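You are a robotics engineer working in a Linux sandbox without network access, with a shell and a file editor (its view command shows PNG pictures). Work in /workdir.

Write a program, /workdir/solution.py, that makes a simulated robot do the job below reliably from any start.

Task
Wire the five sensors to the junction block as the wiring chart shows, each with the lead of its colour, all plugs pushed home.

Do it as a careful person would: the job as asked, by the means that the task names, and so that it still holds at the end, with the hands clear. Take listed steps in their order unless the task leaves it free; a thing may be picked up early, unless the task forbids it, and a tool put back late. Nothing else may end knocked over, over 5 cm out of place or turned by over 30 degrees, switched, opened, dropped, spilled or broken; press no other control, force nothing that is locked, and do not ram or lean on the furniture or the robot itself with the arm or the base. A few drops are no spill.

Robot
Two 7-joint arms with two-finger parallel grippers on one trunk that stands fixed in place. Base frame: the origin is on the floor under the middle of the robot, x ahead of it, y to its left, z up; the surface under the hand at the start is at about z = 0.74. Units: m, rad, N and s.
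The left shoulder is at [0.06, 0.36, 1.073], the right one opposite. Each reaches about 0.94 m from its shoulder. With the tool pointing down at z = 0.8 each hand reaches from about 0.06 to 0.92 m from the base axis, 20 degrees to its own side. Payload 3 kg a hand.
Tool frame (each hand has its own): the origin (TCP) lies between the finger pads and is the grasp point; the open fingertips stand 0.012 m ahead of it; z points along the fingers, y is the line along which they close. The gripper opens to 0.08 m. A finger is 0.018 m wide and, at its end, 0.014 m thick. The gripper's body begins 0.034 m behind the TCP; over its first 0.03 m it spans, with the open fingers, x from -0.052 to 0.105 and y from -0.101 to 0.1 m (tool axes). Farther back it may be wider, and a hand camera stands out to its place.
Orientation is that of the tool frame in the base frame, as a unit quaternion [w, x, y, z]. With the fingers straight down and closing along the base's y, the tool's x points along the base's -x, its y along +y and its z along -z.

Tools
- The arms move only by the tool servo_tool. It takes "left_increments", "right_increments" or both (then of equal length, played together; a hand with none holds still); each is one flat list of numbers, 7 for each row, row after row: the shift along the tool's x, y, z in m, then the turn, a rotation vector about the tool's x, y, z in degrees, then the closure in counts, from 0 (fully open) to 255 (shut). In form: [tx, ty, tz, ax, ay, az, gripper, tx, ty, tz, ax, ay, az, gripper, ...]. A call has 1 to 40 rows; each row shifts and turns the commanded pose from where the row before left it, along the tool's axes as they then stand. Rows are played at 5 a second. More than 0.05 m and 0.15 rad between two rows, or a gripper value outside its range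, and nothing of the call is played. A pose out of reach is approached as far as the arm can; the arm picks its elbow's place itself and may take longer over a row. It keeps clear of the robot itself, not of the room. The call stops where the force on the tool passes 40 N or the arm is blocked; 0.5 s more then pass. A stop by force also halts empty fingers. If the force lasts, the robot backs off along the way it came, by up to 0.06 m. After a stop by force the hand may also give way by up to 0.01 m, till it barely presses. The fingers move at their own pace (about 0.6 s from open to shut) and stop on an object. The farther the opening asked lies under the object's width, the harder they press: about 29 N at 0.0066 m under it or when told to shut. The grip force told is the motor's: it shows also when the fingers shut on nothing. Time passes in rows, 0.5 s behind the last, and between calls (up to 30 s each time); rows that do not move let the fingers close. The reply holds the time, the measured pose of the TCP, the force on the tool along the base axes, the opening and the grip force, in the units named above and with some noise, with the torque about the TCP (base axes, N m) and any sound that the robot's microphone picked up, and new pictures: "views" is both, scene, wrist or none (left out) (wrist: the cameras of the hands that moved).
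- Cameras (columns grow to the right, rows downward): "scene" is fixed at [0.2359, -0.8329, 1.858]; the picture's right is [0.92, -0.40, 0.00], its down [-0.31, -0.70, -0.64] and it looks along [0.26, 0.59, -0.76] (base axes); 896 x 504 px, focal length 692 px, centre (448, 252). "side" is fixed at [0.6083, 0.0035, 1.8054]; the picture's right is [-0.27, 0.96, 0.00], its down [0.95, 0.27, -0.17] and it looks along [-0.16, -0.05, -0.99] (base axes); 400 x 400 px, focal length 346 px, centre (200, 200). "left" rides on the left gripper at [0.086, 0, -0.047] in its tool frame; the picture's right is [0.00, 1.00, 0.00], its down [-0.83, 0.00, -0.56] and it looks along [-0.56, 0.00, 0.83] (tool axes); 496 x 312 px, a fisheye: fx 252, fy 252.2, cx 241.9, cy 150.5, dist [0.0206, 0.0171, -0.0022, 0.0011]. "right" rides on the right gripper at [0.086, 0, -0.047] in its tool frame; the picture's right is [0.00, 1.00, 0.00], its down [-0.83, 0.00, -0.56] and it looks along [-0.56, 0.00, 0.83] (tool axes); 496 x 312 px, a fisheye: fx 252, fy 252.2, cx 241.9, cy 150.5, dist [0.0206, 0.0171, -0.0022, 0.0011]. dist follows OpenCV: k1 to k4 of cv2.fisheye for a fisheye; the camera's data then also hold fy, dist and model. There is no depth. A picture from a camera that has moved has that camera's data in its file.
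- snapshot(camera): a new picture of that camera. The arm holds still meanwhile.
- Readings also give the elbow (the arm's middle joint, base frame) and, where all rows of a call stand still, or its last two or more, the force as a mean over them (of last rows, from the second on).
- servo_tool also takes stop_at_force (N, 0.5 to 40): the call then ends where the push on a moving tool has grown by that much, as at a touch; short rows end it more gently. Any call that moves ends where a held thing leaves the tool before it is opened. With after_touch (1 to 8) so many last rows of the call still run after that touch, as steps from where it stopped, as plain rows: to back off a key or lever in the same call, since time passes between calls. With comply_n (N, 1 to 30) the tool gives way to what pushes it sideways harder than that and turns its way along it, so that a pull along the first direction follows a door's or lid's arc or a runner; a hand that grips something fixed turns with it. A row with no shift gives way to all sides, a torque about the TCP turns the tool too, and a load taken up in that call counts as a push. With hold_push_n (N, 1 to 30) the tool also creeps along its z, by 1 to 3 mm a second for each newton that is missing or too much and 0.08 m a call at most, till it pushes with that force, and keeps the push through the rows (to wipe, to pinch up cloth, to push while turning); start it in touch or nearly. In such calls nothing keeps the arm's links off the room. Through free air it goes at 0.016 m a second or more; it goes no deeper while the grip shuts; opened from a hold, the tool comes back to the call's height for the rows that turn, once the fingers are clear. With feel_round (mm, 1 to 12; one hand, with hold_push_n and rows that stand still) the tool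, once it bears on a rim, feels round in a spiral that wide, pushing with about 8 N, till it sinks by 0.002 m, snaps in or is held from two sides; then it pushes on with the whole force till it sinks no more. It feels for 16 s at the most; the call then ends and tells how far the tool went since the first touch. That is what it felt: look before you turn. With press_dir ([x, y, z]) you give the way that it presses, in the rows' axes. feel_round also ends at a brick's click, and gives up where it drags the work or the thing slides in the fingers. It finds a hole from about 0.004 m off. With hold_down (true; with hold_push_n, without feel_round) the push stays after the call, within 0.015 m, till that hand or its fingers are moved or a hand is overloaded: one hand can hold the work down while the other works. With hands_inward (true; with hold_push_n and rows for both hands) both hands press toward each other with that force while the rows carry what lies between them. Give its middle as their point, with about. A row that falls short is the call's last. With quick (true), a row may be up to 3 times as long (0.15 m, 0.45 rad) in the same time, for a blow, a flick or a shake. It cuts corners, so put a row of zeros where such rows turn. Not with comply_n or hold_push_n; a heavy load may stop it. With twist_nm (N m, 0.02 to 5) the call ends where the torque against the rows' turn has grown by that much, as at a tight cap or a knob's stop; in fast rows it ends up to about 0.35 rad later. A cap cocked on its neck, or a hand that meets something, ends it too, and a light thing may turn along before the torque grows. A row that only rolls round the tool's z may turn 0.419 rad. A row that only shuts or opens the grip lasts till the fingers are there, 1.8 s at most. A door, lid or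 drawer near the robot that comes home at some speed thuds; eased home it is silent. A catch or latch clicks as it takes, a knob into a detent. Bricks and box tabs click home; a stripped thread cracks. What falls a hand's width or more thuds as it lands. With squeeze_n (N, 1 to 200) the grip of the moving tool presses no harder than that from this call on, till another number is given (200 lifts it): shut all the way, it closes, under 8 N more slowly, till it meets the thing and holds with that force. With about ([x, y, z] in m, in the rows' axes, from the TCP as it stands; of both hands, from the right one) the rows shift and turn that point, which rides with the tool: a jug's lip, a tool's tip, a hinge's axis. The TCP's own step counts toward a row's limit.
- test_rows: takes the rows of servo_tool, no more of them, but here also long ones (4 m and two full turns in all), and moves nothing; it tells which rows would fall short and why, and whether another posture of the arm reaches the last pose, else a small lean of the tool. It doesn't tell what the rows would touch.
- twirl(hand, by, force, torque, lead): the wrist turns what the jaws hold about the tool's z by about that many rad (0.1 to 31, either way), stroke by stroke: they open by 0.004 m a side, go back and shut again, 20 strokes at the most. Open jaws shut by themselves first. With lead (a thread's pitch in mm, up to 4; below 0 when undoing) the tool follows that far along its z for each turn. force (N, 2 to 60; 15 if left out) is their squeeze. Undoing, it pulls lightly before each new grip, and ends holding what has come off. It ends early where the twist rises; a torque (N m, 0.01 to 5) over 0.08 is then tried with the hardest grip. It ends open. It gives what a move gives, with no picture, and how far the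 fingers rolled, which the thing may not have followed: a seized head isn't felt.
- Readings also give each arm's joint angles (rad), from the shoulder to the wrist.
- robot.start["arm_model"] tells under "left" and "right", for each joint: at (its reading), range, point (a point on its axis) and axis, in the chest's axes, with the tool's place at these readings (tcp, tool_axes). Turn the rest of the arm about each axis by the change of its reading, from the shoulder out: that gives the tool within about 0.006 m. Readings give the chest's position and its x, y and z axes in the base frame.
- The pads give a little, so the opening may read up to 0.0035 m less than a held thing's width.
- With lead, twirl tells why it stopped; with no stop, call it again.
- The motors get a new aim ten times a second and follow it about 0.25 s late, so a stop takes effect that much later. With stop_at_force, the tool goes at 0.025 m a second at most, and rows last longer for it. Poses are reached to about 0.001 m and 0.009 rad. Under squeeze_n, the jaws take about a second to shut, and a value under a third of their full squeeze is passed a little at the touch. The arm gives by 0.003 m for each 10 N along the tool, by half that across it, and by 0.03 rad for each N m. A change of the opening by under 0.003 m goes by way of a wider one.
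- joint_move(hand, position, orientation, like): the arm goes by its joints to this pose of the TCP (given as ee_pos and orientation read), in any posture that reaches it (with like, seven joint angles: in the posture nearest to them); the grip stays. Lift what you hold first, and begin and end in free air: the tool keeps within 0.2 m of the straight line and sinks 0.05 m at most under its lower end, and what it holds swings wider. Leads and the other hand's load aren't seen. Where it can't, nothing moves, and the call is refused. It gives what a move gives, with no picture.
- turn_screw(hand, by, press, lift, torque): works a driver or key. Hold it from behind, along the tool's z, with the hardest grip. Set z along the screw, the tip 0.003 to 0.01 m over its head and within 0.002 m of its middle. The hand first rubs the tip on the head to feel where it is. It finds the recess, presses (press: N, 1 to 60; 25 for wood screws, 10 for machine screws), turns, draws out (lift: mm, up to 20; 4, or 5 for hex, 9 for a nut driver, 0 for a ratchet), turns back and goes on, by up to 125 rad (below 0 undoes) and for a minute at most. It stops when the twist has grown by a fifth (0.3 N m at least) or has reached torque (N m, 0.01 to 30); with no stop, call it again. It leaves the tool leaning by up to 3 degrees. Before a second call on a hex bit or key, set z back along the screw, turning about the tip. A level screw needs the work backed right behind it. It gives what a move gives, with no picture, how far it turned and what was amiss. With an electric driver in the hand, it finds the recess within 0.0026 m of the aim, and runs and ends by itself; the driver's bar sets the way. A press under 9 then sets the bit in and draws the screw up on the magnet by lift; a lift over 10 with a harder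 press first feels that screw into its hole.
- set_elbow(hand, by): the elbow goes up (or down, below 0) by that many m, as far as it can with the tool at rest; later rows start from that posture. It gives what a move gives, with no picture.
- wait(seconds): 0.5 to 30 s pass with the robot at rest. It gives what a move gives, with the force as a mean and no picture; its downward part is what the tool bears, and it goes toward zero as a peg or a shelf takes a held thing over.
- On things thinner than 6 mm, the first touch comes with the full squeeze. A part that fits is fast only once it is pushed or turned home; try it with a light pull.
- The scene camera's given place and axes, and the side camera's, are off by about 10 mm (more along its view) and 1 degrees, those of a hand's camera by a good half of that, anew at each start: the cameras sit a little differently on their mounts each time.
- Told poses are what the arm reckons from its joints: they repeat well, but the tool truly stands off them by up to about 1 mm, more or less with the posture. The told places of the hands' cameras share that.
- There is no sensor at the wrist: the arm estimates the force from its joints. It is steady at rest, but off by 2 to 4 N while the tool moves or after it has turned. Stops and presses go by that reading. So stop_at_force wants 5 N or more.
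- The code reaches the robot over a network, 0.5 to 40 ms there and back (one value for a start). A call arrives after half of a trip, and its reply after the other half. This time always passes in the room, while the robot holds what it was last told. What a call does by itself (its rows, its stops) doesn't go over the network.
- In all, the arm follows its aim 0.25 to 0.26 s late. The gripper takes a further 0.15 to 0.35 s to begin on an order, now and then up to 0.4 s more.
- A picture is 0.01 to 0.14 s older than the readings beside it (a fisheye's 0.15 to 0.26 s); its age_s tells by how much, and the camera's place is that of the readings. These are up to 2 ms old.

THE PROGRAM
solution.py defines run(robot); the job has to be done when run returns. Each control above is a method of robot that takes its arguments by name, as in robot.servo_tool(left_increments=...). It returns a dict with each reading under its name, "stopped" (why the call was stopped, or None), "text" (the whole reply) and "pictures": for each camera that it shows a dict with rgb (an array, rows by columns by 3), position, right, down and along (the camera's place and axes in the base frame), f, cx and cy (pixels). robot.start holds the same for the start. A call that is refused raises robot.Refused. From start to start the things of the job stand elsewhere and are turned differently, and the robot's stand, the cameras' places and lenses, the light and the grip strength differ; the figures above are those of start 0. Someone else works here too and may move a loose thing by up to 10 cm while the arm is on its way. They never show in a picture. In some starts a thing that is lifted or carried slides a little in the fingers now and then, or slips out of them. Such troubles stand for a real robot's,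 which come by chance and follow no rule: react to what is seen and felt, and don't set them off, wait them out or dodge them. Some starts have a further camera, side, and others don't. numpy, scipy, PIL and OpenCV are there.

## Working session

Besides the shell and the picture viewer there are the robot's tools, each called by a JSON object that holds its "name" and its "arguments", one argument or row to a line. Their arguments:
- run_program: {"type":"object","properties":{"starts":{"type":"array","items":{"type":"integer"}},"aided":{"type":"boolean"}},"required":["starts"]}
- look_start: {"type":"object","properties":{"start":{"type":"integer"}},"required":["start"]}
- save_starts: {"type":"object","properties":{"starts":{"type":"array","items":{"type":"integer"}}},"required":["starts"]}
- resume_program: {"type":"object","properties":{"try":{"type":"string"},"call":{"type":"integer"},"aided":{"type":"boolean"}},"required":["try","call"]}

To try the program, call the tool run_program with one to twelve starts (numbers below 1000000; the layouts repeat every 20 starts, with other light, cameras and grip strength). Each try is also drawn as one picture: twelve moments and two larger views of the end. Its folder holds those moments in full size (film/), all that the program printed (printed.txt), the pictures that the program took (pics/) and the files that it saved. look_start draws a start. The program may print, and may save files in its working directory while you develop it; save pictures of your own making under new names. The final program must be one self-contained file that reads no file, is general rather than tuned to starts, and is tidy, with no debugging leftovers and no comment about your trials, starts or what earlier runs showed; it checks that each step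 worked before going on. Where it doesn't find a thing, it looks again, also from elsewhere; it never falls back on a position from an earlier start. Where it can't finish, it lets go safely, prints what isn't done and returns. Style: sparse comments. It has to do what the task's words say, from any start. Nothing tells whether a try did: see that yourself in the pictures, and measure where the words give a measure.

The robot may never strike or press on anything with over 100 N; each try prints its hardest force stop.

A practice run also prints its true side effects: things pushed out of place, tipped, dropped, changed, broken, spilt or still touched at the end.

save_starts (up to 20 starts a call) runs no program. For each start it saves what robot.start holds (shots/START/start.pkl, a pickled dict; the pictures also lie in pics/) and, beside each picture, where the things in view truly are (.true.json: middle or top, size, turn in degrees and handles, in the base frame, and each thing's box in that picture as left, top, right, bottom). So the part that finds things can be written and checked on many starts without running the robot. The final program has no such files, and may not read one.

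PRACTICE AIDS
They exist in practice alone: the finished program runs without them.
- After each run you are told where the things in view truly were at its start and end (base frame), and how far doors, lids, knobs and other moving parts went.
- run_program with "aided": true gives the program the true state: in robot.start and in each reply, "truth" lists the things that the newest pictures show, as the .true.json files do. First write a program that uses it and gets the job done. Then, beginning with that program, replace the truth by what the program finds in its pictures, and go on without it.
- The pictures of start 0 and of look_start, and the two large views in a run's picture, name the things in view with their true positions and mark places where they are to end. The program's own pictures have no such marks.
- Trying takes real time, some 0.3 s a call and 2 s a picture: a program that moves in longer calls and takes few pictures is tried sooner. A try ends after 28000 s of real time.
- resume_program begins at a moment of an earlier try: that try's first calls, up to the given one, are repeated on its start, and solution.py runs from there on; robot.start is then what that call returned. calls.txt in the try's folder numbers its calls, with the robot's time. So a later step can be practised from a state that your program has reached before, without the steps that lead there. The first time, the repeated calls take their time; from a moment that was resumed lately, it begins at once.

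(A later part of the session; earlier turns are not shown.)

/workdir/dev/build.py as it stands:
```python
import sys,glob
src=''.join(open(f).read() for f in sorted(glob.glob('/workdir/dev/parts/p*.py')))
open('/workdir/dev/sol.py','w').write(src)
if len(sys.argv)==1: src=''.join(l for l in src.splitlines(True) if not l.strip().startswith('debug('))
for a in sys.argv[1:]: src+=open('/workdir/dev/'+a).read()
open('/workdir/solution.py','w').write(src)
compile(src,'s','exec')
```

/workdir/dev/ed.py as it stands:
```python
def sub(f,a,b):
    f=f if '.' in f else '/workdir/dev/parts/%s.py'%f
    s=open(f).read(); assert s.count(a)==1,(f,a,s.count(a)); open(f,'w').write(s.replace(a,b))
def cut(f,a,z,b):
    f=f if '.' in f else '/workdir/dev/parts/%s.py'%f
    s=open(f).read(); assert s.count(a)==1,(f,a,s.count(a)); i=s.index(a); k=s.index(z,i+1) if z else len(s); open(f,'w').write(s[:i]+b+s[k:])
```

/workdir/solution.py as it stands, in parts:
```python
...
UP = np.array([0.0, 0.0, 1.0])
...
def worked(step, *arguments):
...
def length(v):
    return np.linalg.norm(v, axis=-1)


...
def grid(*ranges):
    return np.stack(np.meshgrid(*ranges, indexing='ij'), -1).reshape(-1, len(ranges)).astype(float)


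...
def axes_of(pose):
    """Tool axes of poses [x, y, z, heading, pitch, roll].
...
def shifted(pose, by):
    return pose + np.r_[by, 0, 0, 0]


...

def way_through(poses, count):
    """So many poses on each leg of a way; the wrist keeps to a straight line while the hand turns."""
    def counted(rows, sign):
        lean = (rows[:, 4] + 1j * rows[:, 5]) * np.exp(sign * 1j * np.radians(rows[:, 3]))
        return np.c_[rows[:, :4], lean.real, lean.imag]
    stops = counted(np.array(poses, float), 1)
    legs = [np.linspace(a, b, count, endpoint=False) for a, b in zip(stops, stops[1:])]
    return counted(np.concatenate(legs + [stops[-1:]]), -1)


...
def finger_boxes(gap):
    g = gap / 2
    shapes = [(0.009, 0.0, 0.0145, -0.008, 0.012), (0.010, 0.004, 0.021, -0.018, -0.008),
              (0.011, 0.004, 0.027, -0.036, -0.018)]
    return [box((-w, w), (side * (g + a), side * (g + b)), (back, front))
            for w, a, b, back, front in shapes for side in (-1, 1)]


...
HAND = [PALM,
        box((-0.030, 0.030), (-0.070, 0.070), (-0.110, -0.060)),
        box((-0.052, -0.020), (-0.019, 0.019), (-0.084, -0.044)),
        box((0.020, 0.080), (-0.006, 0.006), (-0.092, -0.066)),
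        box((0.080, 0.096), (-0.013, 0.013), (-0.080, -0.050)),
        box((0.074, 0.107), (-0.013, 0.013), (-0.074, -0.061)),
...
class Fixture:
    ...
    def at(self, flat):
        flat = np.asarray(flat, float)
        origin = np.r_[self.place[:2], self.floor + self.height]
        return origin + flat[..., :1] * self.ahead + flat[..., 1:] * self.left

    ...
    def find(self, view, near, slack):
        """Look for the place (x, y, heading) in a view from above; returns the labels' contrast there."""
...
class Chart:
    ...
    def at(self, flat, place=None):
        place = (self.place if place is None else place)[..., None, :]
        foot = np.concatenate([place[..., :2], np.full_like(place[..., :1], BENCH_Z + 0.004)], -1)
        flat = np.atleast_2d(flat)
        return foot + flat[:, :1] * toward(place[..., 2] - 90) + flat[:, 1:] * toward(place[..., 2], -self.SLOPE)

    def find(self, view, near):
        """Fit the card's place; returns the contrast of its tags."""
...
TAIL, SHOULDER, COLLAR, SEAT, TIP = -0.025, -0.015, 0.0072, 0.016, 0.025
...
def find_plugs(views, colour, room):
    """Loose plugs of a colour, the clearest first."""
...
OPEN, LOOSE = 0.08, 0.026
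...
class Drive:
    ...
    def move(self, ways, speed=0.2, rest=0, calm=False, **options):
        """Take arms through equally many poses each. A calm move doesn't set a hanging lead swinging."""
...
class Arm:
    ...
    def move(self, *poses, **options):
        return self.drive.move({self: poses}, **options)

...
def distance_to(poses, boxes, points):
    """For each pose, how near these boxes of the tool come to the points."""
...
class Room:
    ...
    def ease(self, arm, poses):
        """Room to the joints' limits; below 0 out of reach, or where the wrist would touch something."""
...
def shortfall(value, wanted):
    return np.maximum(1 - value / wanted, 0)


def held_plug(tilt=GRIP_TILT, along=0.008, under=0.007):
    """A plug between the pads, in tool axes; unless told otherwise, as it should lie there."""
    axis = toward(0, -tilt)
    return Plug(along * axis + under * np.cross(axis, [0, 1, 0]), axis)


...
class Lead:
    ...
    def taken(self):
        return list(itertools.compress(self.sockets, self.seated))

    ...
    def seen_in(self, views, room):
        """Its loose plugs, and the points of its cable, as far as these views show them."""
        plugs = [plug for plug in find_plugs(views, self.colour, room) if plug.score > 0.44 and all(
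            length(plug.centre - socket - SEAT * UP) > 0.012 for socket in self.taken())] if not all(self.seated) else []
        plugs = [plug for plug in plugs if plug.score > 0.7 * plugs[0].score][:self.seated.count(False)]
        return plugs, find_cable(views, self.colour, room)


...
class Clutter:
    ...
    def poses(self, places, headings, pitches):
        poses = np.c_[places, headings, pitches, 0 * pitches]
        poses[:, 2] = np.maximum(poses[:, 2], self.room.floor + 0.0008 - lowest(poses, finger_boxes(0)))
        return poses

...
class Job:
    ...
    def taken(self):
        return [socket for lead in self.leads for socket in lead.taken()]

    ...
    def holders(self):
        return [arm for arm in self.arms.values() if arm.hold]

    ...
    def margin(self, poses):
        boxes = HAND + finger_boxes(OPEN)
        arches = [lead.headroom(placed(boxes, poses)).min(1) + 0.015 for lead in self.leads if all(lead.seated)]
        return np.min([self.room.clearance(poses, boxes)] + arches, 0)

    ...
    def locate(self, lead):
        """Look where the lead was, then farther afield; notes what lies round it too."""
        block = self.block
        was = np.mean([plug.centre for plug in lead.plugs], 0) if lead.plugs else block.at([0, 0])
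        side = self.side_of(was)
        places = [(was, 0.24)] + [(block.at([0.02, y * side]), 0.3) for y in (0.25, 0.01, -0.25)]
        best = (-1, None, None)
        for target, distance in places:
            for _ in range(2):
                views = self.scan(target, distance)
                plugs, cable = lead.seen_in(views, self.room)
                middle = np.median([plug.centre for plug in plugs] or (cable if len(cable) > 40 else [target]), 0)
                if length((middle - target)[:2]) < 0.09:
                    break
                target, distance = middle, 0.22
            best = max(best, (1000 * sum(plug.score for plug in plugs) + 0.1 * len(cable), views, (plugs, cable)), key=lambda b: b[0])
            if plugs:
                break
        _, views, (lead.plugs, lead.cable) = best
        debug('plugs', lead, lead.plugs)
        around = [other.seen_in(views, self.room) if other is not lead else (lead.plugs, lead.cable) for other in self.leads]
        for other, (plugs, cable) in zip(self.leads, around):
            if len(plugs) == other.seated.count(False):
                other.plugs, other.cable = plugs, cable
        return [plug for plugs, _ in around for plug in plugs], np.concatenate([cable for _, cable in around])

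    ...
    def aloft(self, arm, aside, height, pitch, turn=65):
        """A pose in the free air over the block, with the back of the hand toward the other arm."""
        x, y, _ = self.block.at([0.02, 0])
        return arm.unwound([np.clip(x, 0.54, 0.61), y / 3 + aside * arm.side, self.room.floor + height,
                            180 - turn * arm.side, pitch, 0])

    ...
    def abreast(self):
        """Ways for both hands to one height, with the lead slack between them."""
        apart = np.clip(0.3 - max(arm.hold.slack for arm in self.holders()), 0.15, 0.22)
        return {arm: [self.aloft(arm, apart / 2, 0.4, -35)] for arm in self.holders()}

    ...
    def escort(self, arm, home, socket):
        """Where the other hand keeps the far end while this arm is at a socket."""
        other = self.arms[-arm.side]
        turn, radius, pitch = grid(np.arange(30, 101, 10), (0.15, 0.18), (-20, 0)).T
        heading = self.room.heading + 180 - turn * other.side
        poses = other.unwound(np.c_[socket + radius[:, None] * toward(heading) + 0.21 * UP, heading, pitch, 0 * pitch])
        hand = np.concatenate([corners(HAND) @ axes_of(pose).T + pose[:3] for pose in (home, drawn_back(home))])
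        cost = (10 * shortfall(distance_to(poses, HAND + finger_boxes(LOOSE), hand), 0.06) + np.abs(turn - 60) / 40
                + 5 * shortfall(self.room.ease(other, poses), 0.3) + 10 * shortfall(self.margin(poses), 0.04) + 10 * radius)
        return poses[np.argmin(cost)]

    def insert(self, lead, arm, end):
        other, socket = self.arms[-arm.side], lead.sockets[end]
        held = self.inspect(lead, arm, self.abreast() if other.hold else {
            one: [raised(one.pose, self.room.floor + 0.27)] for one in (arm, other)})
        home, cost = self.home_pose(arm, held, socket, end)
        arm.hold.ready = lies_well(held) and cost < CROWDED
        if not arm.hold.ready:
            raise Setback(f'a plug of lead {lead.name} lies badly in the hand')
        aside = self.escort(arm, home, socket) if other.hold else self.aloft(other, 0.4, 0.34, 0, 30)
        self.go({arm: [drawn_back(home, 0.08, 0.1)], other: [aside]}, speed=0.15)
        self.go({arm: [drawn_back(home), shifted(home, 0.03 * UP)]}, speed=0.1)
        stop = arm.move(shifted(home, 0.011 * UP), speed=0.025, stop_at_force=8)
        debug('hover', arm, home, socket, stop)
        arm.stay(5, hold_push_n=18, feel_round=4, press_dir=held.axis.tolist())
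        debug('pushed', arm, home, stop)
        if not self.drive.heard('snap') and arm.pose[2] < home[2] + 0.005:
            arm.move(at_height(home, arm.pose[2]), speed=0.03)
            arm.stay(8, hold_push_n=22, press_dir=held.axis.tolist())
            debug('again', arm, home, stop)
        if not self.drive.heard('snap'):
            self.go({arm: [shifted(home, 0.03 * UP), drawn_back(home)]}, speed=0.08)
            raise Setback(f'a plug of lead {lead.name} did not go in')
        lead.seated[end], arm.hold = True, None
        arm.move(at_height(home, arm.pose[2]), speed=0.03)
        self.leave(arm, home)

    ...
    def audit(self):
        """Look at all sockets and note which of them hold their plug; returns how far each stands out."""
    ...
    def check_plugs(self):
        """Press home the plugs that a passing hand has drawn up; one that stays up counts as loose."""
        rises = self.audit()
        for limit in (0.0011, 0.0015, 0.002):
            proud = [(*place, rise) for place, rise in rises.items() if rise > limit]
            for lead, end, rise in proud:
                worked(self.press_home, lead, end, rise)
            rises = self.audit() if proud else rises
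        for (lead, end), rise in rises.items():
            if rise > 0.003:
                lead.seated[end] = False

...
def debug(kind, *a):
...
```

```bash
cd /workdir/dev; cat parts/p5.py parts/p6.py; cat hook.py | head -80
```

```text
# ---------------------------------------------------------------- room

class Solid:
    def __init__(self, origin, axes, boxes):
        self.origin, self.axes, self.boxes = origin, axes, boxes

    def distance(self, points):
        return box_distance((points - self.origin) @ self.axes, self.boxes)

    def edges(self, step):
        """Points along the edges of the boxes' tops."""
        lines = []
        for low, high in self.boxes:
            ring = [[low[0], low[1], high[2]], [high[0], low[1], high[2]], high, [low[0], high[1], high[2]]]
            lines += [line(ring[i - 1], ring[i], step) for i in range(4)]
        return np.concatenate(lines) @ self.axes.T + self.origin


def line(start, end, step):
    return np.linspace(start, end, int(length(np.subtract(end, start)[:3]) / step) + 2)


def distance_to(poses, boxes, points):
    """For each pose, how near these boxes of the tool come to the points."""
    poses = np.atleast_2d(poses)
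    span = length(corners(boxes)).max() + 0.06
    points = points[cKDTree(poses[:, :3]).query(points)[0] < span] if len(points) else points
    if not len(points):
        return np.full(len(poses), 0.06)
    parts = np.array_split(poses, len(poses) * len(points) // 100000 + 1)
    return np.concatenate([box_distance((points - p[:, None, :3]) @ axes_of(p), boxes).min(1, initial=0.06)
                           for p in parts])


def placed(boxes, poses):
    """The corners of the tool's boxes at each pose."""
    return corners(boxes) @ axes_of(poses).transpose(0, 2, 1) + poses[:, None, :3]


class Room:
    """What stands on the bench, for keeping the arms clear of it."""

    def __init__(self, block, rail, chart):
        def stand(fixture, boxes):
            return Solid(fixture.at([0, 0]), spin(UP, np.radians(fixture.place[2])), boxes)
        self.floor, self.heading = block.floor, block.place[2]
        sensors = [box((-0.022, 0.012), (y - 0.014, y + 0.014), (-0.1, 0)) for _, y in rail.layout]
        self.fixtures = [
            stand(block, [box((-0.050, 0.044), (-0.103, 0.103), (-0.1, 0)),
                          box((-0.019, 0.013), (-0.120, 0.120), (-0.1, -0.025))]),
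            stand(rail, sensors + [box((-0.021, 0.011), (-0.152, 0.152), (-0.1, -0.028)),
                                   box((0.0, 0.028), (-0.150, 0.150), (-0.1, -0.050))])]
        card = np.stack([toward(chart.place[2] - 90), toward(chart.place[2], -chart.SLOPE),
                         toward(chart.place[2], -chart.SLOPE - 90)], 1)
        width, height = chart.SIZE
        self.card = Solid(chart.at([0, 0])[0], card, [box((-width / 2, width / 2), (0, height), (-0.2, 0))])
        self.solids = self.fixtures + [self.card, stand(rail, [box((0.33, 1), (-1, 1), (-1, 1))])]
        self.edges = np.concatenate([s.edges(0.005) for s in self.fixtures] + [self.card.edges(0.012)])

    def distance(self, points):
        return np.min([solid.distance(points) for solid in self.solids], 0)

    def vacant(self, points, margin):
        return (self.distance(points) > margin) & (self.card.distance(points) > 0.015)

    def card_clearance(self, poses, boxes):
        points = placed(boxes, poses)
        return np.minimum(self.card.distance(points).min(1), distance_to(poses, boxes, self.card.edges(0.012)))

    def clearance(self, poses, boxes, bench=True):
        poses = np.atleast_2d(poses)
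        points = placed(boxes, poses)
        nearest = np.minimum(self.distance(points).min(1), distance_to(poses, boxes, self.edges))
        return np.minimum(nearest, points[..., 2].min(1) - self.floor) if bench else nearest

    def ease(self, arm, poses):
        """Room to the joints' limits; below 0 out of reach, or where the wrist would touch something."""
        joints, room = arm.postures(poses)
        points, hinges, _ = arm.chain(joints)
        elbow, wrist, sideways = points[:, 3], points[:, 5], 0.055 * hinges[:, 5]
        links = np.stack([wrist + sideways, wrist - sideways, 0.7 * wrist + 0.3 * elbow, elbow], 1)
        free = np.minimum(self.distance(links), links[..., 2] - self.floor).min(1) - 0.06
        return np.minimum(room, 15 * free)


# ---------------------------------------------------------------- plans

PORT, SENSOR = 0, 1
GRIP_TILT, CATCH_PITCH = 44.0, -48.0
DETOUR, CROWDED, HOPELESS = 4.0, 25.0, 40.0


def shortfall(value, wanted):
    return np.maximum(1 - value / wanted, 0)


def held_plug(tilt=GRIP_TILT, along=0.008, under=0.007):
    """A plug between the pads, in tool axes; unless told otherwise, as it should lie there."""
    axis = toward(0, -tilt)
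    return Plug(along * axis + under * np.cross(axis, [0, 1, 0]), axis)


def lies_well(held):
    return held.score > 0.3 and held.axis @ held_plug().axis > 0.95 and held.centre @ np.cross(held.axis, [0, 1, 0]) < 0.015


def drawn_back(pose, back=0.08, up=0.05):
    return shifted(pose, up * UP - back * axes_of(pose)[:, 2])


def lowest(angles, boxes):
    return (axes_of(angles)[..., 2, :] @ corners(boxes).T).min(-1)


class Lead:
    def __init__(self, colour, name, port, sensor):
        self.colour, self.name = colour, name
        self.sockets = (port, sensor)
        self.seated = [False, False]
        self.plugs, self.cable = [], np.zeros((0, 3))
        self.tries, self.tried = 0, []

    def taken(self):
        return list(itertools.compress(self.sockets, self.seated))

    def headroom(self, points):
        """About how far points are from anywhere that the cable may arch to once it is wired."""
        return (sum(length(points - socket - 0.06 * UP) for socket in self.sockets) + 0.045 - CABLE_LENGTH) / 2

    def seen_in(self, views, room):
        """Its loose plugs, and the points of its cable, as far as these views show them."""
        plugs = [plug for plug in find_plugs(views, self.colour, room) if plug.score > 0.44 and all(
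            length(plug.centre - socket - SEAT * UP) > 0.012 for socket in self.taken())] if not all(self.seated) else []
        plugs = [plug for plug in plugs if plug.score > 0.7 * plugs[0].score][:self.seated.count(False)]
        return plugs, find_cable(views, self.colour, room)


class Hold:
    """A hand has a plug, or the cable `slack` from it. It is `ready` if the plug can go into a socket so."""

    def __init__(self, ready=True, slack=0.0):
        self.ready, self.slack = ready, slack
        self.turns = 0


class Grasp:
    """A way to take a plug or a piece of cable off the bench."""

    def __init__(self, arm, pose, gap, cost, piece, hold):
        self.arm, self.pose, self.gap, self.cost = arm, arm.unwound(pose), gap, cost
        self.piece, self.hold = piece, hold


class Clutter:
    """What lies and stands round the thing to be picked up."""

    def __init__(self, room, plugs, cables):
        self.room, self.cables = room, cables
        self.raised = cables[cables[:, 2] > room.floor + 0.015]
        self.plugs = np.reshape([plug.at([-0.016, -0.008, 0.002, 0.012]) for plug in plugs], (-1, 3))

    def poses(self, places, headings, pitches):
        poses = np.c_[places, headings, pitches, 0 * pitches]
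        poses[:, 2] = np.maximum(poses[:, 2], self.room.floor + 0.0008 - lowest(poses, finger_boxes(0)))
        return poses

    def cost(self, poses, gap, own):
        """The cost of going down to these poses and closing on nothing but the points `own`."""
        fingers = finger_boxes(gap)
        jaws = fingers + [box((-0.009, 0.009), (-gap / 2, gap / 2), (-0.008, 0.012))]
        cables = self.cables[cKDTree(own).query(self.cables)[0] > 0.0001]
        return (15 * shortfall(self.room.clearance(poses, HAND), 0.006) ** 2
                + 15 * shortfall(self.room.clearance(poses, fingers, bench=False) + 0.001, 0.002) ** 2
                + 6 * shortfall(distance_to(poses, HAND + jaws, self.plugs) - RADIUS, 0.003)
                + 2 * shortfall(distance_to(poses, HAND, self.raised), 0.005)
                + 4 * shortfall(np.maximum(distance_to(poses, jaws, cables), 0) - CABLE_RADIUS, 0.003) ** 2)


def plug_grasps(clutter, plug, own, arms):
    """For each arm, its best grasps of a plug; the camera is always on the side of the tip."""
    dip = -0.8 * np.degrees(np.arcsin(plug.axis[2]))
    pitches = np.clip([GRIP_TILT - dip, 20, 0, -20, -35], -45, GRIP_TILT)
    alongs = (-0.007, -0.011, -0.003, 0.001, 0.006)
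    pitch, skew, along = grid(pitches, (0, -15, 15, -30, 30), alongs).T
    poses = clutter.poses(plug.at(along) + 0.0065 * UP, bearing(plug.axis) + skew, pitch)
    ready = (np.abs(pitch + dip - GRIP_TILT) < 4) & (np.abs(skew) < 20) & (along < 0)
    merit = np.where(ready, 300 * np.abs(along + 0.007), DETOUR + 100 * np.abs(along + 0.003) + np.abs(pitch) / 30)
    grasps = []
    for gap, penalty in ((0.03, np.abs(skew) / 10), (0.021, 0.7 + np.abs(skew))):
        hindrance = (clutter.cost(poses, gap, own) + penalty) * (1 + ready)
        for arm in arms:
            ease = clutter.room.ease(arm, arm.unwound(poses[::len(alongs)])).repeat(len(alongs))
            cost = hindrance + 12 * shortfall(ease, 0.2) ** 2 + merit
            grasps += [Grasp(arm, poses[i], gap, cost[i], plug, Hold(ready[i])) for i in np.argsort(cost)[:20]]
    return grasps


def scatter(cable, piece):
    """How far the points round a piece of cable stray from a single strand."""
    near = cable[length((cable - piece.centre)[:, :2]) < 0.022] - piece.centre
    along, aside = np.vander(near @ piece.axis, 3), near @ unit(np.cross(UP, piece.axis))
    return np.std(aside - along @ np.linalg.lstsq(along, aside, rcond=None)[0])


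def cable_grasps(clutter, lead, arms):
    """Grasps of the cable near a loose plug or, with none in sight, far from the end that is known."""
    if not len(lead.cable):
        return []
    ends = [plug.at(TAIL) for plug in lead.plugs] + [socket + 0.05 * UP for socket in lead.taken()]
    points, end, reach = trace(lead.cable, ends)
    penalty = np.where(end < len(lead.plugs), reach, 1) if lead.plugs else reach.max(initial=0) - reach
    slack = penalty + 0.06 * (not lead.plugs)
    grasps = []
    for i in np.flatnonzero((penalty < 0.16) & (reach > (0.012 if lead.plugs else 0.09))):
        near = lead.cable[length(lead.cable - points[i]) < 0.011]
        piece = Plug(near.mean(0), np.linalg.svd(near - near.mean(0))[2][0])
        about = length(points - points[i]) < 0.025
        piece.axis *= -1 if (points[about] - points[i]) @ piece.axis @ (slack[about] - slack[i]) > 0 else 1
        own = lead.cable[cKDTree(piece.at(np.linspace(-0.016, 0.016, 9))).query(lead.cable)[0] < 0.008]
        skew, pitch = grid((0, -20, 20), (0, 25, -25)).T
        poses = clutter.poses(piece.at(0 * skew) + 0.005 * UP, bearing(piece.axis) + skew, pitch)
        hindrance = (clutter.cost(poses, 0.018, own) + 60 * penalty[i] + 8 * piece.axis[2] ** 2
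                     + 10 * min(scatter(lead.cable, piece) / 0.003, 1) ** 2 + np.abs(pitch) / 30 + np.abs(skew) / 10)
        grasps += [Grasp(arm, pose, 0.018, DETOUR + 1 + cost, piece, Hold(False, slack[i] - TAIL))
                   for arm in arms for pose, cost in zip(poses, hindrance)]
    for arm in arms if grasps else ():
        its = [grasp for grasp in grasps if grasp.arm is arm]
        for grasp, ease in zip(its, clutter.room.ease(arm, np.array([grasp.pose for grasp in its]))):
            grasp.cost += 12 * shortfall(ease, 0.2) ** 2
    return grasps


def catching_pose(room, arm, plug):
    """The pose in which to take a hanging plug, and its cost.

    The back of the hand must stay clear of the cable, so a slanting plug is taken from the side.
    """
    held, turns = held_plug(), np.arange(-10, 116, 5.0)
    headings = 180 - turns * arm.side
    slant = np.degrees(np.arcsin(toward(headings) @ plug.axis))
    pitches = CATCH_PITCH + np.minimum(slant + 6, 0)
    rolls = np.degrees(np.arctan2(toward(headings + 90) @ plug.axis, -plug.axis[2]))
    poses = arm.unwound(pose_with(held.centre, plug.centre + 0.002 * toward(headings), np.c_[headings, pitches, rolls]))
    cost = (np.maximum(slant / 5 + 0.4, 0) ** 2 + ((pitches - CATCH_PITCH) / 10) ** 2 + ((turns - 70) / 60) ** 2
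            + 4 * shortfall(room.ease(arm, poses), 0.25) ** 2)
    return poses[np.argmin(cost)], cost.min()


class Insertion:
    """The headings with which an arm can stand a held plug in a socket, and what each costs."""
    TURNS = np.arange(-110, 111, 5.0)

    def __init__(self, room, arm, held, socket, end):
        pitch = np.degrees(np.arctan2(held.axis[2], held.axis[0])) - 90
        angles = grid(self.TURNS + room.heading + 180, [pitch], [0])
        self.poses = arm.unwound(pose_with(held.centre, socket + SEAT * UP, angles))
        # At a sensor the hand leans to its own side, away from the other hand and from the cables.
        self.base = (10 * shortfall(room.ease(arm, self.poses), 0.3) ** 2
                     + 20 * shortfall(room.clearance(self.poses, HAND), 0.012) ** 2
                     + 20 * shortfall(room.card_clearance(self.poses, HAND), 0.025) ** 2
                     + 30 * shortfall(room.clearance(self.poses, finger_boxes(0.014)), 0.001)
                     + ((self.TURNS + (10, 65)[end] * arm.side) / (50, 30)[end]) ** 2)

    def crowding(self, socket):
        """The cost that a plug in another socket adds to each heading."""
        boxes = HAND + finger_boxes(LOOSE)
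        plug = distance_to(self.poses, boxes, socket + np.outer([0.015, 0.03, 0.035], UP)) - RADIUS
        cable = [distance_to(self.poses, boxes, socket[None] + height * UP) for height in (0.05, 0.065, 0.08)]
        return 20 * shortfall(plug, 0.005) ** 2 + np.array([1.5, 0.7, 0.3]) @ shortfall(np.array(cable), 0.015)


# ---------------------------------------------------------------- the job



# ---- development recorder
import pickle as _pk
_log = open('log.pkl', 'wb')
_txt = open('out.txt', 'w')
import builtins as _b
def print(*a, **k): _b.print(" ".join(map(str, a)).replace("array", "").replace("np.float64", ""), file=_txt, flush=True)
def note(kind, **kw):
    _pk.dump(dict(kind=kind, **kw), _log); _log.flush()
class _Rec:
    def __init__(s, r): s.r = r; s.start = r.start; s.Refused = r.Refused; s.n = 0; s.last = {}; s.truth = None; s.pic = 0
    def __getattr__(s, name):
        f = getattr(s.r, name)
        def g(**kw):
            try: out = f(**kw)
            except s.Refused as e: print('REFUSED', name, str(e)[:150]); raise
            s.n += 1
            if 'time' in out: s.last = {k: v for k, v in out.items() if k not in ('pictures', 'truth', 'text')}
            if out.get('truth'): s.truth = out['truth']
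            extra = [l for l in out['text'].split('\n') if not l.startswith(('left_', 'right_', 'chest', 'time', 'taken', 'left joints', 'right joints', 'the left tool', 'the right tool', 'stops so')) and 'it sank and' not in l]
            if name == 'set_elbow': extra = ['elbow']
            if extra: print('   [%d t=%.0f]' % (s.n, s.last.get('time', 0)), ' | '.join(extra).replace('out of reach, approached as far as the arm can', 'SHORT')[:260])
            note('call', n=s.n, name=name, kw={k: (len(v) // 7 if k.endswith('increments') else v) for k, v in kw.items()}, out={k: v for k, v in out.items() if k != 'text'}, extra=extra, last=s.last)
            return out
        return g
_run = run
def run(robot):
    global REC
    np.set_printoptions(suppress=True, precision=4, linewidth=200)
    note('start', start={k: v for k, v in robot.start.items() if k != 'pictures'})
    REC = _Rec(robot)
    _run(REC)
```

```bash
cd /workdir/dev; ls /workdir/runs/037_start228; grep -n -E "audit|again|caught|Setback|pop|snap" /workdir/runs/037_start228/out.txt | cut -c1-220 | tail -70; cat au.py; sed -n 284,302p parts/p7.py
```

```text
calls.txt
film
film.png
log.pkl
out.txt
pics
printed.txt
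solution.py
18:   [101 t=223] heard: snap
23:   [116 t=258] heard: snap
42:   [183 t=415] heard: snap
47:   [198 t=454] heard: snap
67:   [267 t=622] heard: snap
73:   [283 t=660] heard: snap
87:   [325 t=769] heard: snap
90:328 t=774 caught [-0.0047  0.0133  0.0156] [ 0.3 -1.5 -3.1]
92:329 t=778 caught [-0.0147  0.0313  0.0538] [-2.4 -3.  -0.9]
97:   [344 t=815] heard: snap
118:   [424 t=1006] heard: snap
123:   [439 t=1040] heard: snap
125:459 t=1088 audit y0+ 0.98 0.0 | y1+ 0.94 0.0 | o0+ 0.98 0.3 | o1+ 0.89 -0.3 | g0+ 0.86 0.3 | g1+ 0.68 0.5 | p0+ 1.02 0.0 | p1+ 1.19 2.5 | b0+ 0.89 -0.5 | b1+ 0.80 -0.7
128:464 t=1106 again [ 0.2 -2.1  1.7] [-0.8 -2.1  4.6] 0.0129
129:466 t=1109 again [ 1.1 -1.6  0.4] [-2.9 -2.4 21.3] 0.0122
131:469 t=1113 caught [-0.0026 -0.0013 -0.0048] [-1.7 -2.7  3.1]
132:484 t=1146 audit y0+ 0.99 -0.3 | y1+ 0.95 0.0 | o0+ 0.99 0.3 | o1+ 0.85 -0.3 | g0+ 0.89 0.3 | g1+ 0.76 0.7 | p0+ 0.96 -0.5 | p1+ 1.07 1.3 | b0+ 0.78 -0.3 | b1+ 0.81 0.5
from lg import *
import os,re
def audits(pats):
    """(name, job, six views, true rises in mm) for every audit."""
    for pat in pats:
      for run in sorted(glob.glob('/workdir/runs/'+pat)):
        run=run.split('/')[-1]; f=f'/tmp/au2_{run}.pkl'
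        if not os.path.exists(f):
            log=load(run); sets=[]
            for n in [int(l.split()[0]) for l in open(f'/workdir/runs/{run}/out.txt') if ' audit ' in l]:
                sets.append([x for x in log if x['kind']=='call' and x['name']=='snapshot' and x['n']<=n][-6:])
            pickle.dump(([log[0]]+[x for x in log if x['kind']=='cal'],sets),open(f,'wb'))
        log,sets=pickle.load(open(f,'rb')); j=job_of(log)
        for S in sets:
            V=[paint(v,j.inks) for v in views_of(S,j.mounts)]; T=[]
            for l in j.leads:
                t=truths(V,l.colour)
                for k,s in enumerate(l.sockets):
                    near=t[length((t-s)[:,:2])<0.004]
                    T.append((near[0,2]-(0.7873,0.8133)[k])*1000 if len(near) else np.nan if len(t)==2 else 0)
            yield run[1:3]+'_'+run[9:]+':%d'%S[-1]['n'],j,V,np.array(T)
        pose = self.aloft(arm, 0.18, 0.6, -15, (55, 5, 100)[arm.hold.turns % 3])
        drop = 0.31 if arm.hold.ready else min(0.345, 0.37 - arm.hold.slack)
        return pose, pose[:3] - 0.06 * toward(pose[3]) - drop * UP

    def hoist(self, arm):
        """Draw the lead well inside the bench's edges, lift it as straight up as the arm can, and go to the perch."""
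        start, (perch, _), floor = arm.pose, self.perch(arm), self.room.floor
        if length((start - perch) / ([0.005] * 3 + [3] * 3)) < 1:
            return
        self.park(self.arms[-arm.side])
        x, y, _ = start[:3] - self.block.at([0, 0])
        inward = [max(-x, 0), np.sign(y + 0.05 * arm.side) * np.clip(abs(y), 0.24 * (x < -0.04), 0.42) - y, 0]
        choices = grid((0, 0.5, 1), (0, 0.4), (0, 0.3, 0.6, 1), (0, 0.08))
        ways = []
        for undrawn, turned, carried, lower in choices:
            inside = raised(start + np.r_[np.multiply(inward, 1 - undrawn), turned * (perch - start)[3:]], floor + 0.26)
            top = raised(at_height(inside + carried * (perch - inside), inside[2]), floor + 0.54 - lower)
            ways.append([raised(start, floor + 0.13), inside, top, perch])
        ease = self.room.ease(arm, np.concatenate([way_through(way, 3) for way in ways])).reshape(len(ways), -1)
```

```bash
cd /workdir/dev; python3 build.py; awk 'length>120{print FILENAME": "FNR": "$0}' parts/*.py; python3 -m pyflakes /workdir/solution.py 2>&1 | head; cat ed.py; cat mkres.py; cat lg.py; cat dbg.py | head -90
```

```text
parts/p6.py: 19:     return held.score > 0.3 and held.axis @ held_plug().axis > 0.95 and held.centre @ np.cross(held.axis, [0, 1, 0]) < 0.015
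parts/p6.py: 48:             length(plug.centre - socket - SEAT * UP) > 0.012 for socket in self.taken())] if not all(self.seated) else []
parts/p7.py: 161:             self.tables[lead, end, arm] = way.base, {other: sum(map(way.crowding, other.sockets)) for other in self.leads}
parts/p7.py: 201:             best = max(best, (1000 * sum(plug.score for plug in plugs) + 0.1 * len(cable), views, (plugs, cable)), key=lambda b: b[0])
parts/p7.py: 206:         around = [other.seen_in(views, self.room) if other is not lead else (lead.plugs, lead.cable) for other in self.leads]
parts/p7.py: 224:             grasp.cost += sum(5 * shortfall(length((grasp.pose - pose) / ([0.04] * 3 + [60] * 3)), 1) for pose in lead.tried)
parts/p7.py: 385:                 spots = [self.block.at([x, y * arm.side]) + z * UP for x, y, z in ((0.05, 0.22, 0.32), (0.08, 0.44, 0.07))]
parts/p7.py: 445:                 + 5 * shortfall(self.room.ease(other, poses), 0.3) + 10 * shortfall(self.margin(poses), 0.04) + 10 * radius)
parts/p7.py: 586:         axes = Rotation.from_rotvec(back * roll[:, None], degrees=True).as_matrix() @ axes_of(grid([heading], rise - 50, [0]))
parts/p7.py: 633:         return [f'lead {lead.name}' for lead in self.leads if not all(lead.seated)] if self.leads else ['all five leads']
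python3.13: No module named pyflakes
def sub(f,a,b):
    f=f if '.' in f else '/workdir/dev/parts/%s.py'%f
    s=open(f).read(); assert s.count(a)==1,(f,a,s.count(a)); open(f,'w').write(s.replace(a,b))
def cut(f,a,z,b):
    f=f if '.' in f else '/workdir/dev/parts/%s.py'%f
    s=open(f).read(); assert s.count(a)==1,(f,a,s.count(a)); i=s.index(a); k=s.index(z,i+1) if z else len(s); open(f,'w').write(s[:i]+b+s[k:])
"""mkres.py RUN SEATED(5 digits 0..3) 'code' : build a solution that goes on in RUN with its calibration."""
from lg import *
import os
log=load(sys.argv[1]); c=[x for x in log if x['kind']=='cal'][0]
s=f'''

def run(robot):
    j = Job(robot)
    mounts = { {k:v.tolist() for k,v in c['mounts'].items()} }
    for a in j.arms.values():
        a.mount[:] = mounts[a.hand]; a.closure = 255 if a.read('grip_force') > 10 else round(255 * (1 - min(a.gap / OPEN, 1)))
        a.hold = Hold(a.has_plug, 0 if a.has_plug else 0.05) if a.closure == 255 else None
    j.block.place, j.rail.place, j.chart.place, j.inks = map(np.array, {[c[k].tolist() for k in ('block','rail','chart','inks')]})
    j.block.floor = j.rail.floor = {float(c['floor'])}
    j.room = Room(j.block, j.rail, j.chart)
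    j.leads = [Lead(i, 'B%d to X%d' % (i + 1, p + 1), j.block.sockets()[p], j.rail.sockets()[i]) for i, p in enumerate((4, 0, 6, 1, 3))]
    for l, k in zip(j.leads, '{sys.argv[2]}'): l.seated = [bool(int(k) & 1), bool(int(k) & 2)]
    debug('calibrated', 0); debug('survey', j, 0, 0, 0)
    globals()['_LEAD'] = j.leads[0]
    j.survey = lambda *a: None
    Y, O, G, P, B = j.leads; L, R = j.arms[1], j.arms[-1]
'''+''.join('    '+l+'\n' for l in sys.argv[3].split('\n'))
open('res.py','w').write(s); os.system('python3 build.py res.py hook.py dbg.py')
import pickle,sys,glob,numpy as np,cv2
sys.path.insert(0,'/workdir/dev')
from mont import mont
import sol
from sol import *
np.set_printoptions(suppress=True, precision=4, linewidth=200)
def load(run):
    out=[]
    with open(f'/workdir/runs/{run}/log.pkl','rb') as f:
        while True:
            try: out.append(pickle.load(f))
            except (EOFError,pickle.UnpicklingError): return out
def views_of(log,mounts=None):
    vs=[]
    for e in log:
        if e['kind']=='call' and e['name']=='snapshot' and e['kw']['camera'] in('left','right'):
            h=e['kw']['camera']; v=View(e['out']['pictures'][h],h,np.array(e['last'][h+'_ee_pos']),e['last'][h+'_finger_gap'],mounts[h] if mounts else np.zeros(9))
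            v.truth=e['out'].get('truth'); v.last=e['last']; v.n=e['n']; vs.append(v)
    return vs
def bgr(v): return np.ascontiguousarray(v.rgb[:,:,::-1].astype(np.uint8))
def crop(v,p,half=28,k=5,layer=None,draw=True):
    c=v.project(p.centre); M=np.array([[k,0,half*k-k*c[0]],[0,k,half*k-k*c[1]]])
    src=bgr(v) if layer is None else cv2.cvtColor(np.clip(v.layers[layer][...,0]*200,0,255).astype(np.uint8),cv2.COLOR_GRAY2BGR)
    im=cv2.warpAffine(src,M,(int(2*half*k),)*2,flags=cv2.INTER_CUBIC)
    if draw:
        s=unit(p.centre-v.position); a=unit(np.cross(p.axis,s)); n=np.cross(p.axis,a); F=np.stack([p.axis,a,n,-n*np.sign(p.axis@s)])
        for o,col in ((sol.PAINTED,(255,0,255)),(sol.METAL,(255,255,0))):
            for q in v.project(p.centre+o[:,:4]@F): cv2.circle(im,tuple(np.round(M@np.r_[q,1]).astype(int)),1,col,-1)
    return im
NAMES=['yellow','orange','green','purple','black']
def job_of(log):
    class R: start=log[0]['start']
    sol.debug=lambda *a: None
    j=Job(R); c=[x for x in log if x['kind']=='cal'][0]
    for a in j.arms.values(): a.mount[:]=c['mounts'][a.hand]
    j.block.place,j.rail.place,j.chart.place,j.inks=c['block'],c['rail'],c['chart'],c['inks']; j.block.floor=j.rail.floor=c['floor']
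    j.room=Room(j.block,j.rail,j.chart); j.mounts=c['mounts']
    j.leads=[Lead(i,NAMES[i],j.block.sockets()[p],j.rail.sockets()[i]) for i,p in enumerate((4,0,6,1,3))]
    return j
def scans_of(log,j):
    vs=[v for v in views_of(log,j.mounts) if v.last[v.hand+'_finger_gap']>0.07 and v.n>39]
    out=[];i=0
    while i+2<len(vs):
        a=vs[i:i+3]
        if len({v.hand for v in a})==1 and a[2].n-a[0].n==4: out.append([paint(v,j.inks) for v in a]); i+=3
        else: i+=1
    return out
def truths(views,colour):
    T=[x['centre'] for v in views for x in (v.truth or []) if x['name']==NAMES[colour]+' plug']
    U=[]
    for t in T:
        if all(length(np.subtract(t,u))>0.004 for u in U): U.append(t)
    return np.reshape(U,(-1,3))
NAMES = ['yellow', 'orange', 'green', 'purple', 'black']
_AUD = []
def _true(colour, fresh=False):
    if fresh and REC.truth: REC.snapshot(camera='scene')
    return np.array([x['centre'] for x in (REC.truth or []) if x['name'] == NAMES[colour] + ' plug']).reshape(-1, 3)
def _mm(v): return np.round(np.asarray(v) * 1000, 1)
def _loc(p): return _mm((p - _JOB.block.at([0, 0]) + 0.032 * UP) @ spin(UP, np.radians(_JOB.block.place[2]))).round()
def _err(p, T): return _mm(p - T[np.argmin(length(T - p))]) if len(T) else ''
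def debug(kind, *a):
    global _JOB, _LEAD, _CAL
    t = '%d t=%.0f' % (REC.n, REC.last.get('time', 0))
    if kind == 'survey':
        _JOB = j = a[0]
        print(t, 'survey', np.round((_CAL,) + a[1:], 2), j.block.place, j.block.floor, [l.name for l in j.leads], [_mm(x.mount[6:]) for x in j.arms.values()])
        note('cal', mounts={x.hand: x.mount for x in j.arms.values()}, block=j.block.place, rail=j.rail.place, floor=j.block.floor, chart=j.chart.place, inks=j.inks)
    elif kind == 'calibrated': _CAL = a[0]
    elif kind == 'plugs':
        _LEAD = a[0]
        print(t, '== plugs', NAMES[a[0].colour], a[0].seated, *[('%.2f' % p.score, _loc(p.centre), 'dip %.0f' % -np.degrees(np.arcsin(p.axis[2])), _err(p.centre, _true(a[0].colour))) for p in a[1]])
    elif kind == 'grasps':
        print(t, 'grasps', *['%s %s cost %.1f along %.0f gap %.0f ang %s |' % (g.arm.hand, 'ready' if g.hold.ready else 'CABLE %.2f' % g.hold.slack if g.hold.slack else 'PLUG', g.cost, 1000 * (g.pose[:3] - g.piece.centre) @ g.piece.axis, 1000 * g.gap, np.round([g.pose[3], wrap(g.pose[3] - bearing(g.piece.axis)), g.pose[4]])) for g in a[0]])
    elif kind == 'down' and not a[2]: pass
    elif kind == 'dangling':
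        print(t, kind, '%.2f' % a[1].score, 'off', _mm(a[1].centre - a[2]).round(), 'sw %.0f tilt %.0f@%.0f' % (1000 * a[3], np.degrees(np.arccos(-a[1].axis[2])), bearing(a[1].axis) % 360))
        note('dangling', n=REC.n, colour=a[0].colour, near=a[2], centre=a[1].centre, score=a[1].score)
    elif kind == 'catching':
        if REC.truth:
            a[1].look(); p = a[1].pose; T = (_true(a[0].colour) - p[:3]) @ spin(UP, np.radians(p[3]))
            print(t, kind, *_mm(T[length(T) < 0.1]).round())
    elif kind == 'releasing': print(t, kind, a[0].read('force').round(), a[1].read('force').round())
    elif kind in ('down', 'again', 'pushed'):
        print(t, kind, _mm((a[0].pose - a[1])[:3]), a[0].read('force'), a[2])
    elif kind == 'closed': print(t, kind, _mm(a[0].gap), a[0].read('grip_force'))
    elif kind == 'hang':
        T = _true(a[0].colour, True); p = a[1].pose
        print(t, kind, _loc(p[:3]), *_mm((T - p[:3]) @ spin(UP, np.radians(p[3]))).round())
    elif kind == 'held':
        p = a[1].pose; R = axes_of(p); h = a[2]; T = (_true(a[0].colour) - p[:3]) @ R
        print(t, kind, '%.2f' % h.score, 'along %.1f under %.1f tilt %.1f' % (-1000 * h.centre @ h.axis, 1000 * h.centre @ np.cross(h.axis, [0, 1, 0]), np.degrees(np.arctan2(h.axis[2], h.axis[0]))), _err(h.centre, T), _mm(a[1].gap))
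        note('held', n=REC.n, colour=a[0].colour, pose=p, gap=a[1].gap, centre=h.centre, axis=h.axis, score=h.score)
    elif kind == 'hover':
        T = _true(_LEAD.colour, True); want = a[2] + SEAT * UP + (a[0].pose - a[1])[:3]
        tilt = [x['tilt'] for x in (REC.truth or []) if x['name'].endswith('plug') and length(x['centre'] - want) < 0.02]
        print(t, kind, _err(want, T), tilt, a[3])
    elif kind == 'setback':
        print(t, 'SETBACK', NAMES[a[1].colour], *[_loc(q) for q in _true(a[1].colour, True)], 'hands', *[(_loc(x.pose[:3]), _mm(x.gap)) for x in a[0].arms.values()])
    elif kind == 'aside': print(t, kind, _loc(a[0][:3]), a[0][3:].round(), '%.1f level %.2f' % (a[1], a[2] - 0.74))
    elif kind == 'audit': _AUD.append('%s%d%s %.2f %.1f' % (NAMES[a[0].colour][0], a[1], '+' if a[0].seated[a[1]] else '-', a[2], 1000 * a[3]))
    elif kind == 'audited': print(t, 'audit', ' | '.join(_AUD)); _AUD.clear()
    elif kind == 'end':
        j = a[0]
        _b.print(t, 'seated', sum(sum(l.seated) for l in a[0].leads), 'tries', [l.tries for l in a[0].leads]); print(t, 'END', sum(sum(l.seated) for l in a[0].leads), t)
    else: print(t, kind, *a)
```

```bash
cd /workdir/dev; cat > e.py <<'EOF'
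from ed import *
sub('p6',"""    return held.score > 0.3 and held.axis @ held_plug().axis > 0.95 and held.centre @ np.cross(held.axis, [0, 1, 0]) < 0.015
""","""    under = held.centre @ np.cross(held.axis, [0, 1, 0])
    return held.score > 0.3 and held.axis @ held_plug().axis > 0.95 and under < 0.015
""")
cut('p6',"        plugs = [plug for plug in find_plugs(","        plugs = [plug for plug in plugs if plug.score > 0.7","""        plugs = [] if all(self.seated) else find_plugs(views, self.colour, room)
        plugs = [plug for plug in plugs if plug.score > 0.44
                 and all(length(plug.centre - socket - SEAT * UP) > 0.012 for socket in self.taken())]
""")
sub('p7',"""            self.tables[lead, end, arm] = way.base, {other: sum(map(way.crowding, other.sockets)) for other in self.leads}
""","""            crowding = {other: sum(map(way.crowding, other.sockets)) for other in self.leads}
            self.tables[lead, end, arm] = way.base, crowding
""")
sub('p7',"        best = (-1, None, None)\n","        finds = []\n")
sub('p7',"""            best = max(best, (1000 * sum(plug.score for plug in plugs) + 0.1 * len(cable), views, (plugs, cable)), key=lambda b: b[0])
""","""            finds.append((plugs, cable, views))
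""")
sub('p7',"        _, views, (lead.plugs, lead.cable) = best\n","        lead.plugs, lead.cable, views = max(finds, key=lambda find: (len(find[0]), len(find[1])))\n")
sub('p7',"""        around = [other.seen_in(views, self.room) if other is not lead else (lead.plugs, lead.cable) for other in self.leads]
""","""        around = [(lead.plugs, lead.cable) if other is lead else other.seen_in(views, self.room)
                  for other in self.leads]
""")
sub('p7',"""            grasp.cost += sum(5 * shortfall(length((grasp.pose - pose) / ([0.04] * 3 + [60] * 3)), 1) for pose in lead.tried)
""","""            grasp.cost += sum(5 * shortfall(apart(grasp.pose, pose, 0.04, 60), 1) for pose in lead.tried)
""")
sub('p7',"if length((start - perch) / ([0.005] * 3 + [3] * 3)) < 1:","if apart(start, perch, 0.005, 3) < 1:")
sub('p7',"""        apart = np.clip(0.3 - max(arm.hold.slack for arm in self.holders()), 0.15, 0.22)
        return {arm: [self.aloft(arm, apart / 2, 0.4, -35)]""","""        span = np.clip(0.3 - max(arm.hold.slack for arm in self.holders()), 0.15, 0.22)
        return {arm: [self.aloft(arm, span / 2, 0.4, -35)]""")
sub('p1',"def way_through(",'''def apart(pose, other, metres, degrees):
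    return length((pose - other) / np.repeat([metres, degrees], 3))


def way_through(''')
sub('p7',"""                spots = [self.block.at([x, y * arm.side]) + z * UP for x, y, z in ((0.05, 0.22, 0.32), (0.08, 0.44, 0.07))]
""","""                spots = self.block.at([[0.05, 0.22 * arm.side], [0.08, 0.44 * arm.side]]) + np.outer([0.32, 0.07], UP)
""")
cut('p7',"        cost = (10 * shortfall(distance_to(poses, HAND + finger_boxes(LOOSE), hand), 0.06)","        return poses[np.argmin(cost)]","""        cost = (10 * shortfall(distance_to(poses, HAND + finger_boxes(LOOSE), hand), 0.06)
                + 5 * shortfall(self.room.ease(other, poses), 0.3) + 10 * shortfall(self.margin(poses), 0.04)
                + np.abs(turn - 60) / 40 + 10 * radius)
""")
sub('p7',"""        axes = Rotation.from_rotvec(back * roll[:, None], degrees=True).as_matrix() @ axes_of(grid([heading], rise - 50, [0]))
""","""        level = axes_of(grid([heading], rise - 50, [0]))
        axes = Rotation.from_rotvec(back * roll[:, None], degrees=True).as_matrix() @ level
""")
sub('p7',"""        return [f'lead {lead.name}' for lead in self.leads if not all(lead.seated)] if self.leads else ['all five leads']
""","""        if not self.leads:
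            return ['all five leads']
        return [f'lead {lead.name}' for lead in self.leads if not all(lead.seated)]
""")
sub('p7',"""        stop = arm.move(shifted(home, 0.011 * UP), speed=0.025, stop_at_force=8)
        debug('hover', arm, home, socket, stop)""","""        arm.move(shifted(home, 0.011 * UP), speed=0.025, stop_at_force=8)
        debug('hover', arm, home, socket, arm.reading['stopped'])""")
sub('p7',"debug('pushed', arm, home, stop)","debug('pushed', arm, home, None)")
sub('p7',"debug('again', arm, home, stop)","debug('again', arm, home, None)")
cut('p7',"        rises = self.audit()\n        for limit in","        for (lead, end), rise in rises.items():\n            if rise > 0.003","""        rises = before = self.audit()
        for limit in (0.0011, 0.0015, 0.002):
            proud = [(*place, rise) for place, rise in rises.items() if rise > min(limit, before[place] + 0.7 * limit)]
            if not proud:
                break
            for lead, end, rise in proud:
                worked(self.press_home, lead, end, rise)
            before, rises = rises, self.audit()
""")
EOF
python3 e.py; python3 build.py; awk 'length>120{print FILENAME": "FNR": "$0}' /workdir/solution.py; python3 mkres.py 037_start228 33333 'j.check_plugs()
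j.work()'; sed -n '436,446p' /workdir/runs/037_start228/calls.txt | cut -c1-150;  sed -n '118,135p' /workdir/runs/037_start228/out.txt | cut -c1-200
```

```text
436 1032.7 s servo_tool
437 1035.2 s servo_tool
438 1037.0 s servo_tool
439 1040.4 s servo_tool
440 1041.1 s servo_tool
441 1042.5 s servo_tool
442 1051.0 s servo_tool
443 1056.5 s servo_tool
444 1059.1 s servo_tool
445 1063.1 s joint_move
446 1067.6 s servo_tool
   [424 t=1006] heard: snap
424 t=1006 pushed [-0.2  1.2 -2.7] [-0.2 -2.5  0.2] None
435 t=1029 held 0.48 along -9.0 under 11.8 tilt 44.0  12.5
435 t=1029 insertion right [160. -46.] 0.4
438 t=1037 hover  [] None
   [439 t=1040] heard: snap
439 t=1040 pushed [-0.3 -0.1 -1. ] [ 2.2 -1.4  2.3] None
459 t=1088 audit y0+ 0.98 0.0 | y1+ 0.94 0.0 | o0+ 0.98 0.3 | o1+ 0.89 -0.3 | g0+ 0.86 0.3 | g1+ 0.68 0.5 | p0+ 1.02 0.0 | p1+ 1.19 2.5 | b0+ 0.89 -0.5 | b1+ 0.80 -0.7
459 t=1088 insertion right [245. -30.] 0.7
459 t=1088 insertion left [115. -30.] 0.7
464 t=1106 again [ 0.2 -2.1  1.7] [-0.8 -2.1  4.6] 0.0129
466 t=1109 again [ 1.1 -1.6  0.4] [-2.9 -2.4 21.3] 0.0122
   [469 t=1113] stopped in row 3 (right hand): the force on the tool changed by as much as was asked; the commanded pose now lies on the row's line, as far along as the tool got
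469 t=1113 caught [-0.0026 -0.0013 -0.0048] [-1.7 -2.7  3.1]
484 t=1146 audit y0+ 0.99 -0.3 | y1+ 0.95 0.0 | o0+ 0.99 0.3 | o1+ 0.85 -0.3 | g0+ 0.89 0.3 | g1+ 0.76 0.7 | p0+ 0.96 -0.5 | p1+ 1.07 1.3 | b0+ 0.78 -0.3 | b1+ 0.81 0.5
484 t=1146 END 10 484 t=1146
All five sensors are wired.
```

{"name": "resume_program", "arguments": {
  "try": "037_start228",
  "call": 446,
  "aided": true
}}

```text
start 228: the program ran to its end; ended at 1213 s after 65 calls; force stops 0; side effects: none; picture: runs/038_start228/film.png
truly, at the start (base frame, m): yellow lead middle [0.587, -0.305, 0.745]; yellow plug middle [0.612, -0.195, 0.747], turned 156.0 degrees; yellow plug middle [0.656, -0.213, 0.747], turned 155.0 degrees; orange lead middle [0.433, 0.284, 0.743]; orange plug middle [0.464, 0.174, 0.747], turned -156.0 degrees; orange plug middle [0.506, 0.197, 0.747], turned 31.0 degrees; green lead middle [0.714, 0.328, 0.745]; green plug middle [0.677, 0.219, 0.747], turned -10.0 degrees; green plug middle [0.725, 0.214, 0.747], turned -7.0 degrees; purple lead middle [0.514, -0.358, 0.744]; purple plug middle [0.422, -0.294, 0.747], turned 45.0 degrees; purple plug middle [0.436, -0.279, 0.747], turned 55.0 degrees; black lead middle [0.668, 0.239, 0.743]; black plug middle [0.61, 0.141, 0.747], turned 157.0 degrees; black plug middle [0.655, 0.126, 0.747], turned -14.0 degrees; wiring chart middle [0.888, 0.052, 0.873], turned -83.0 degrees
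truly, at the end (base frame, m): yellow lead middle [0.64, -0.006, 0.861]; yellow plug middle [0.712, 0.07, 0.814], turned 159.0 degrees; yellow plug middle [0.533, 0.022, 0.787], turned 168.0 degrees; orange lead middle [0.659, 0.06, 0.855]; orange plug middle [0.582, 0.022, 0.787], turned 156.0 degrees; orange plug middle [0.712, 0.01, 0.813], turned 44.0 degrees; green lead middle [0.635, -0.118, 0.837]; green plug middle [0.712, -0.05, 0.813], turned 104.0 degrees; green plug middle [0.533, -0.074, 0.787], turned 110.0 degrees; purple lead middle [0.684, -0.013, 0.846]; purple plug middle [0.583, -0.025, 0.788], turned -113.0 degrees; purple plug middle [0.713, -0.109, 0.814], turned -128.0 degrees; black lead middle [0.684, -0.102, 0.836]; black plug middle [0.583, -0.122, 0.788], turned 125.0 degrees; black plug middle [0.712, -0.17, 0.816], turned -100.0 degrees
64 t=1207 seated 10 tries [0, 0, 0, 0, 0]
```

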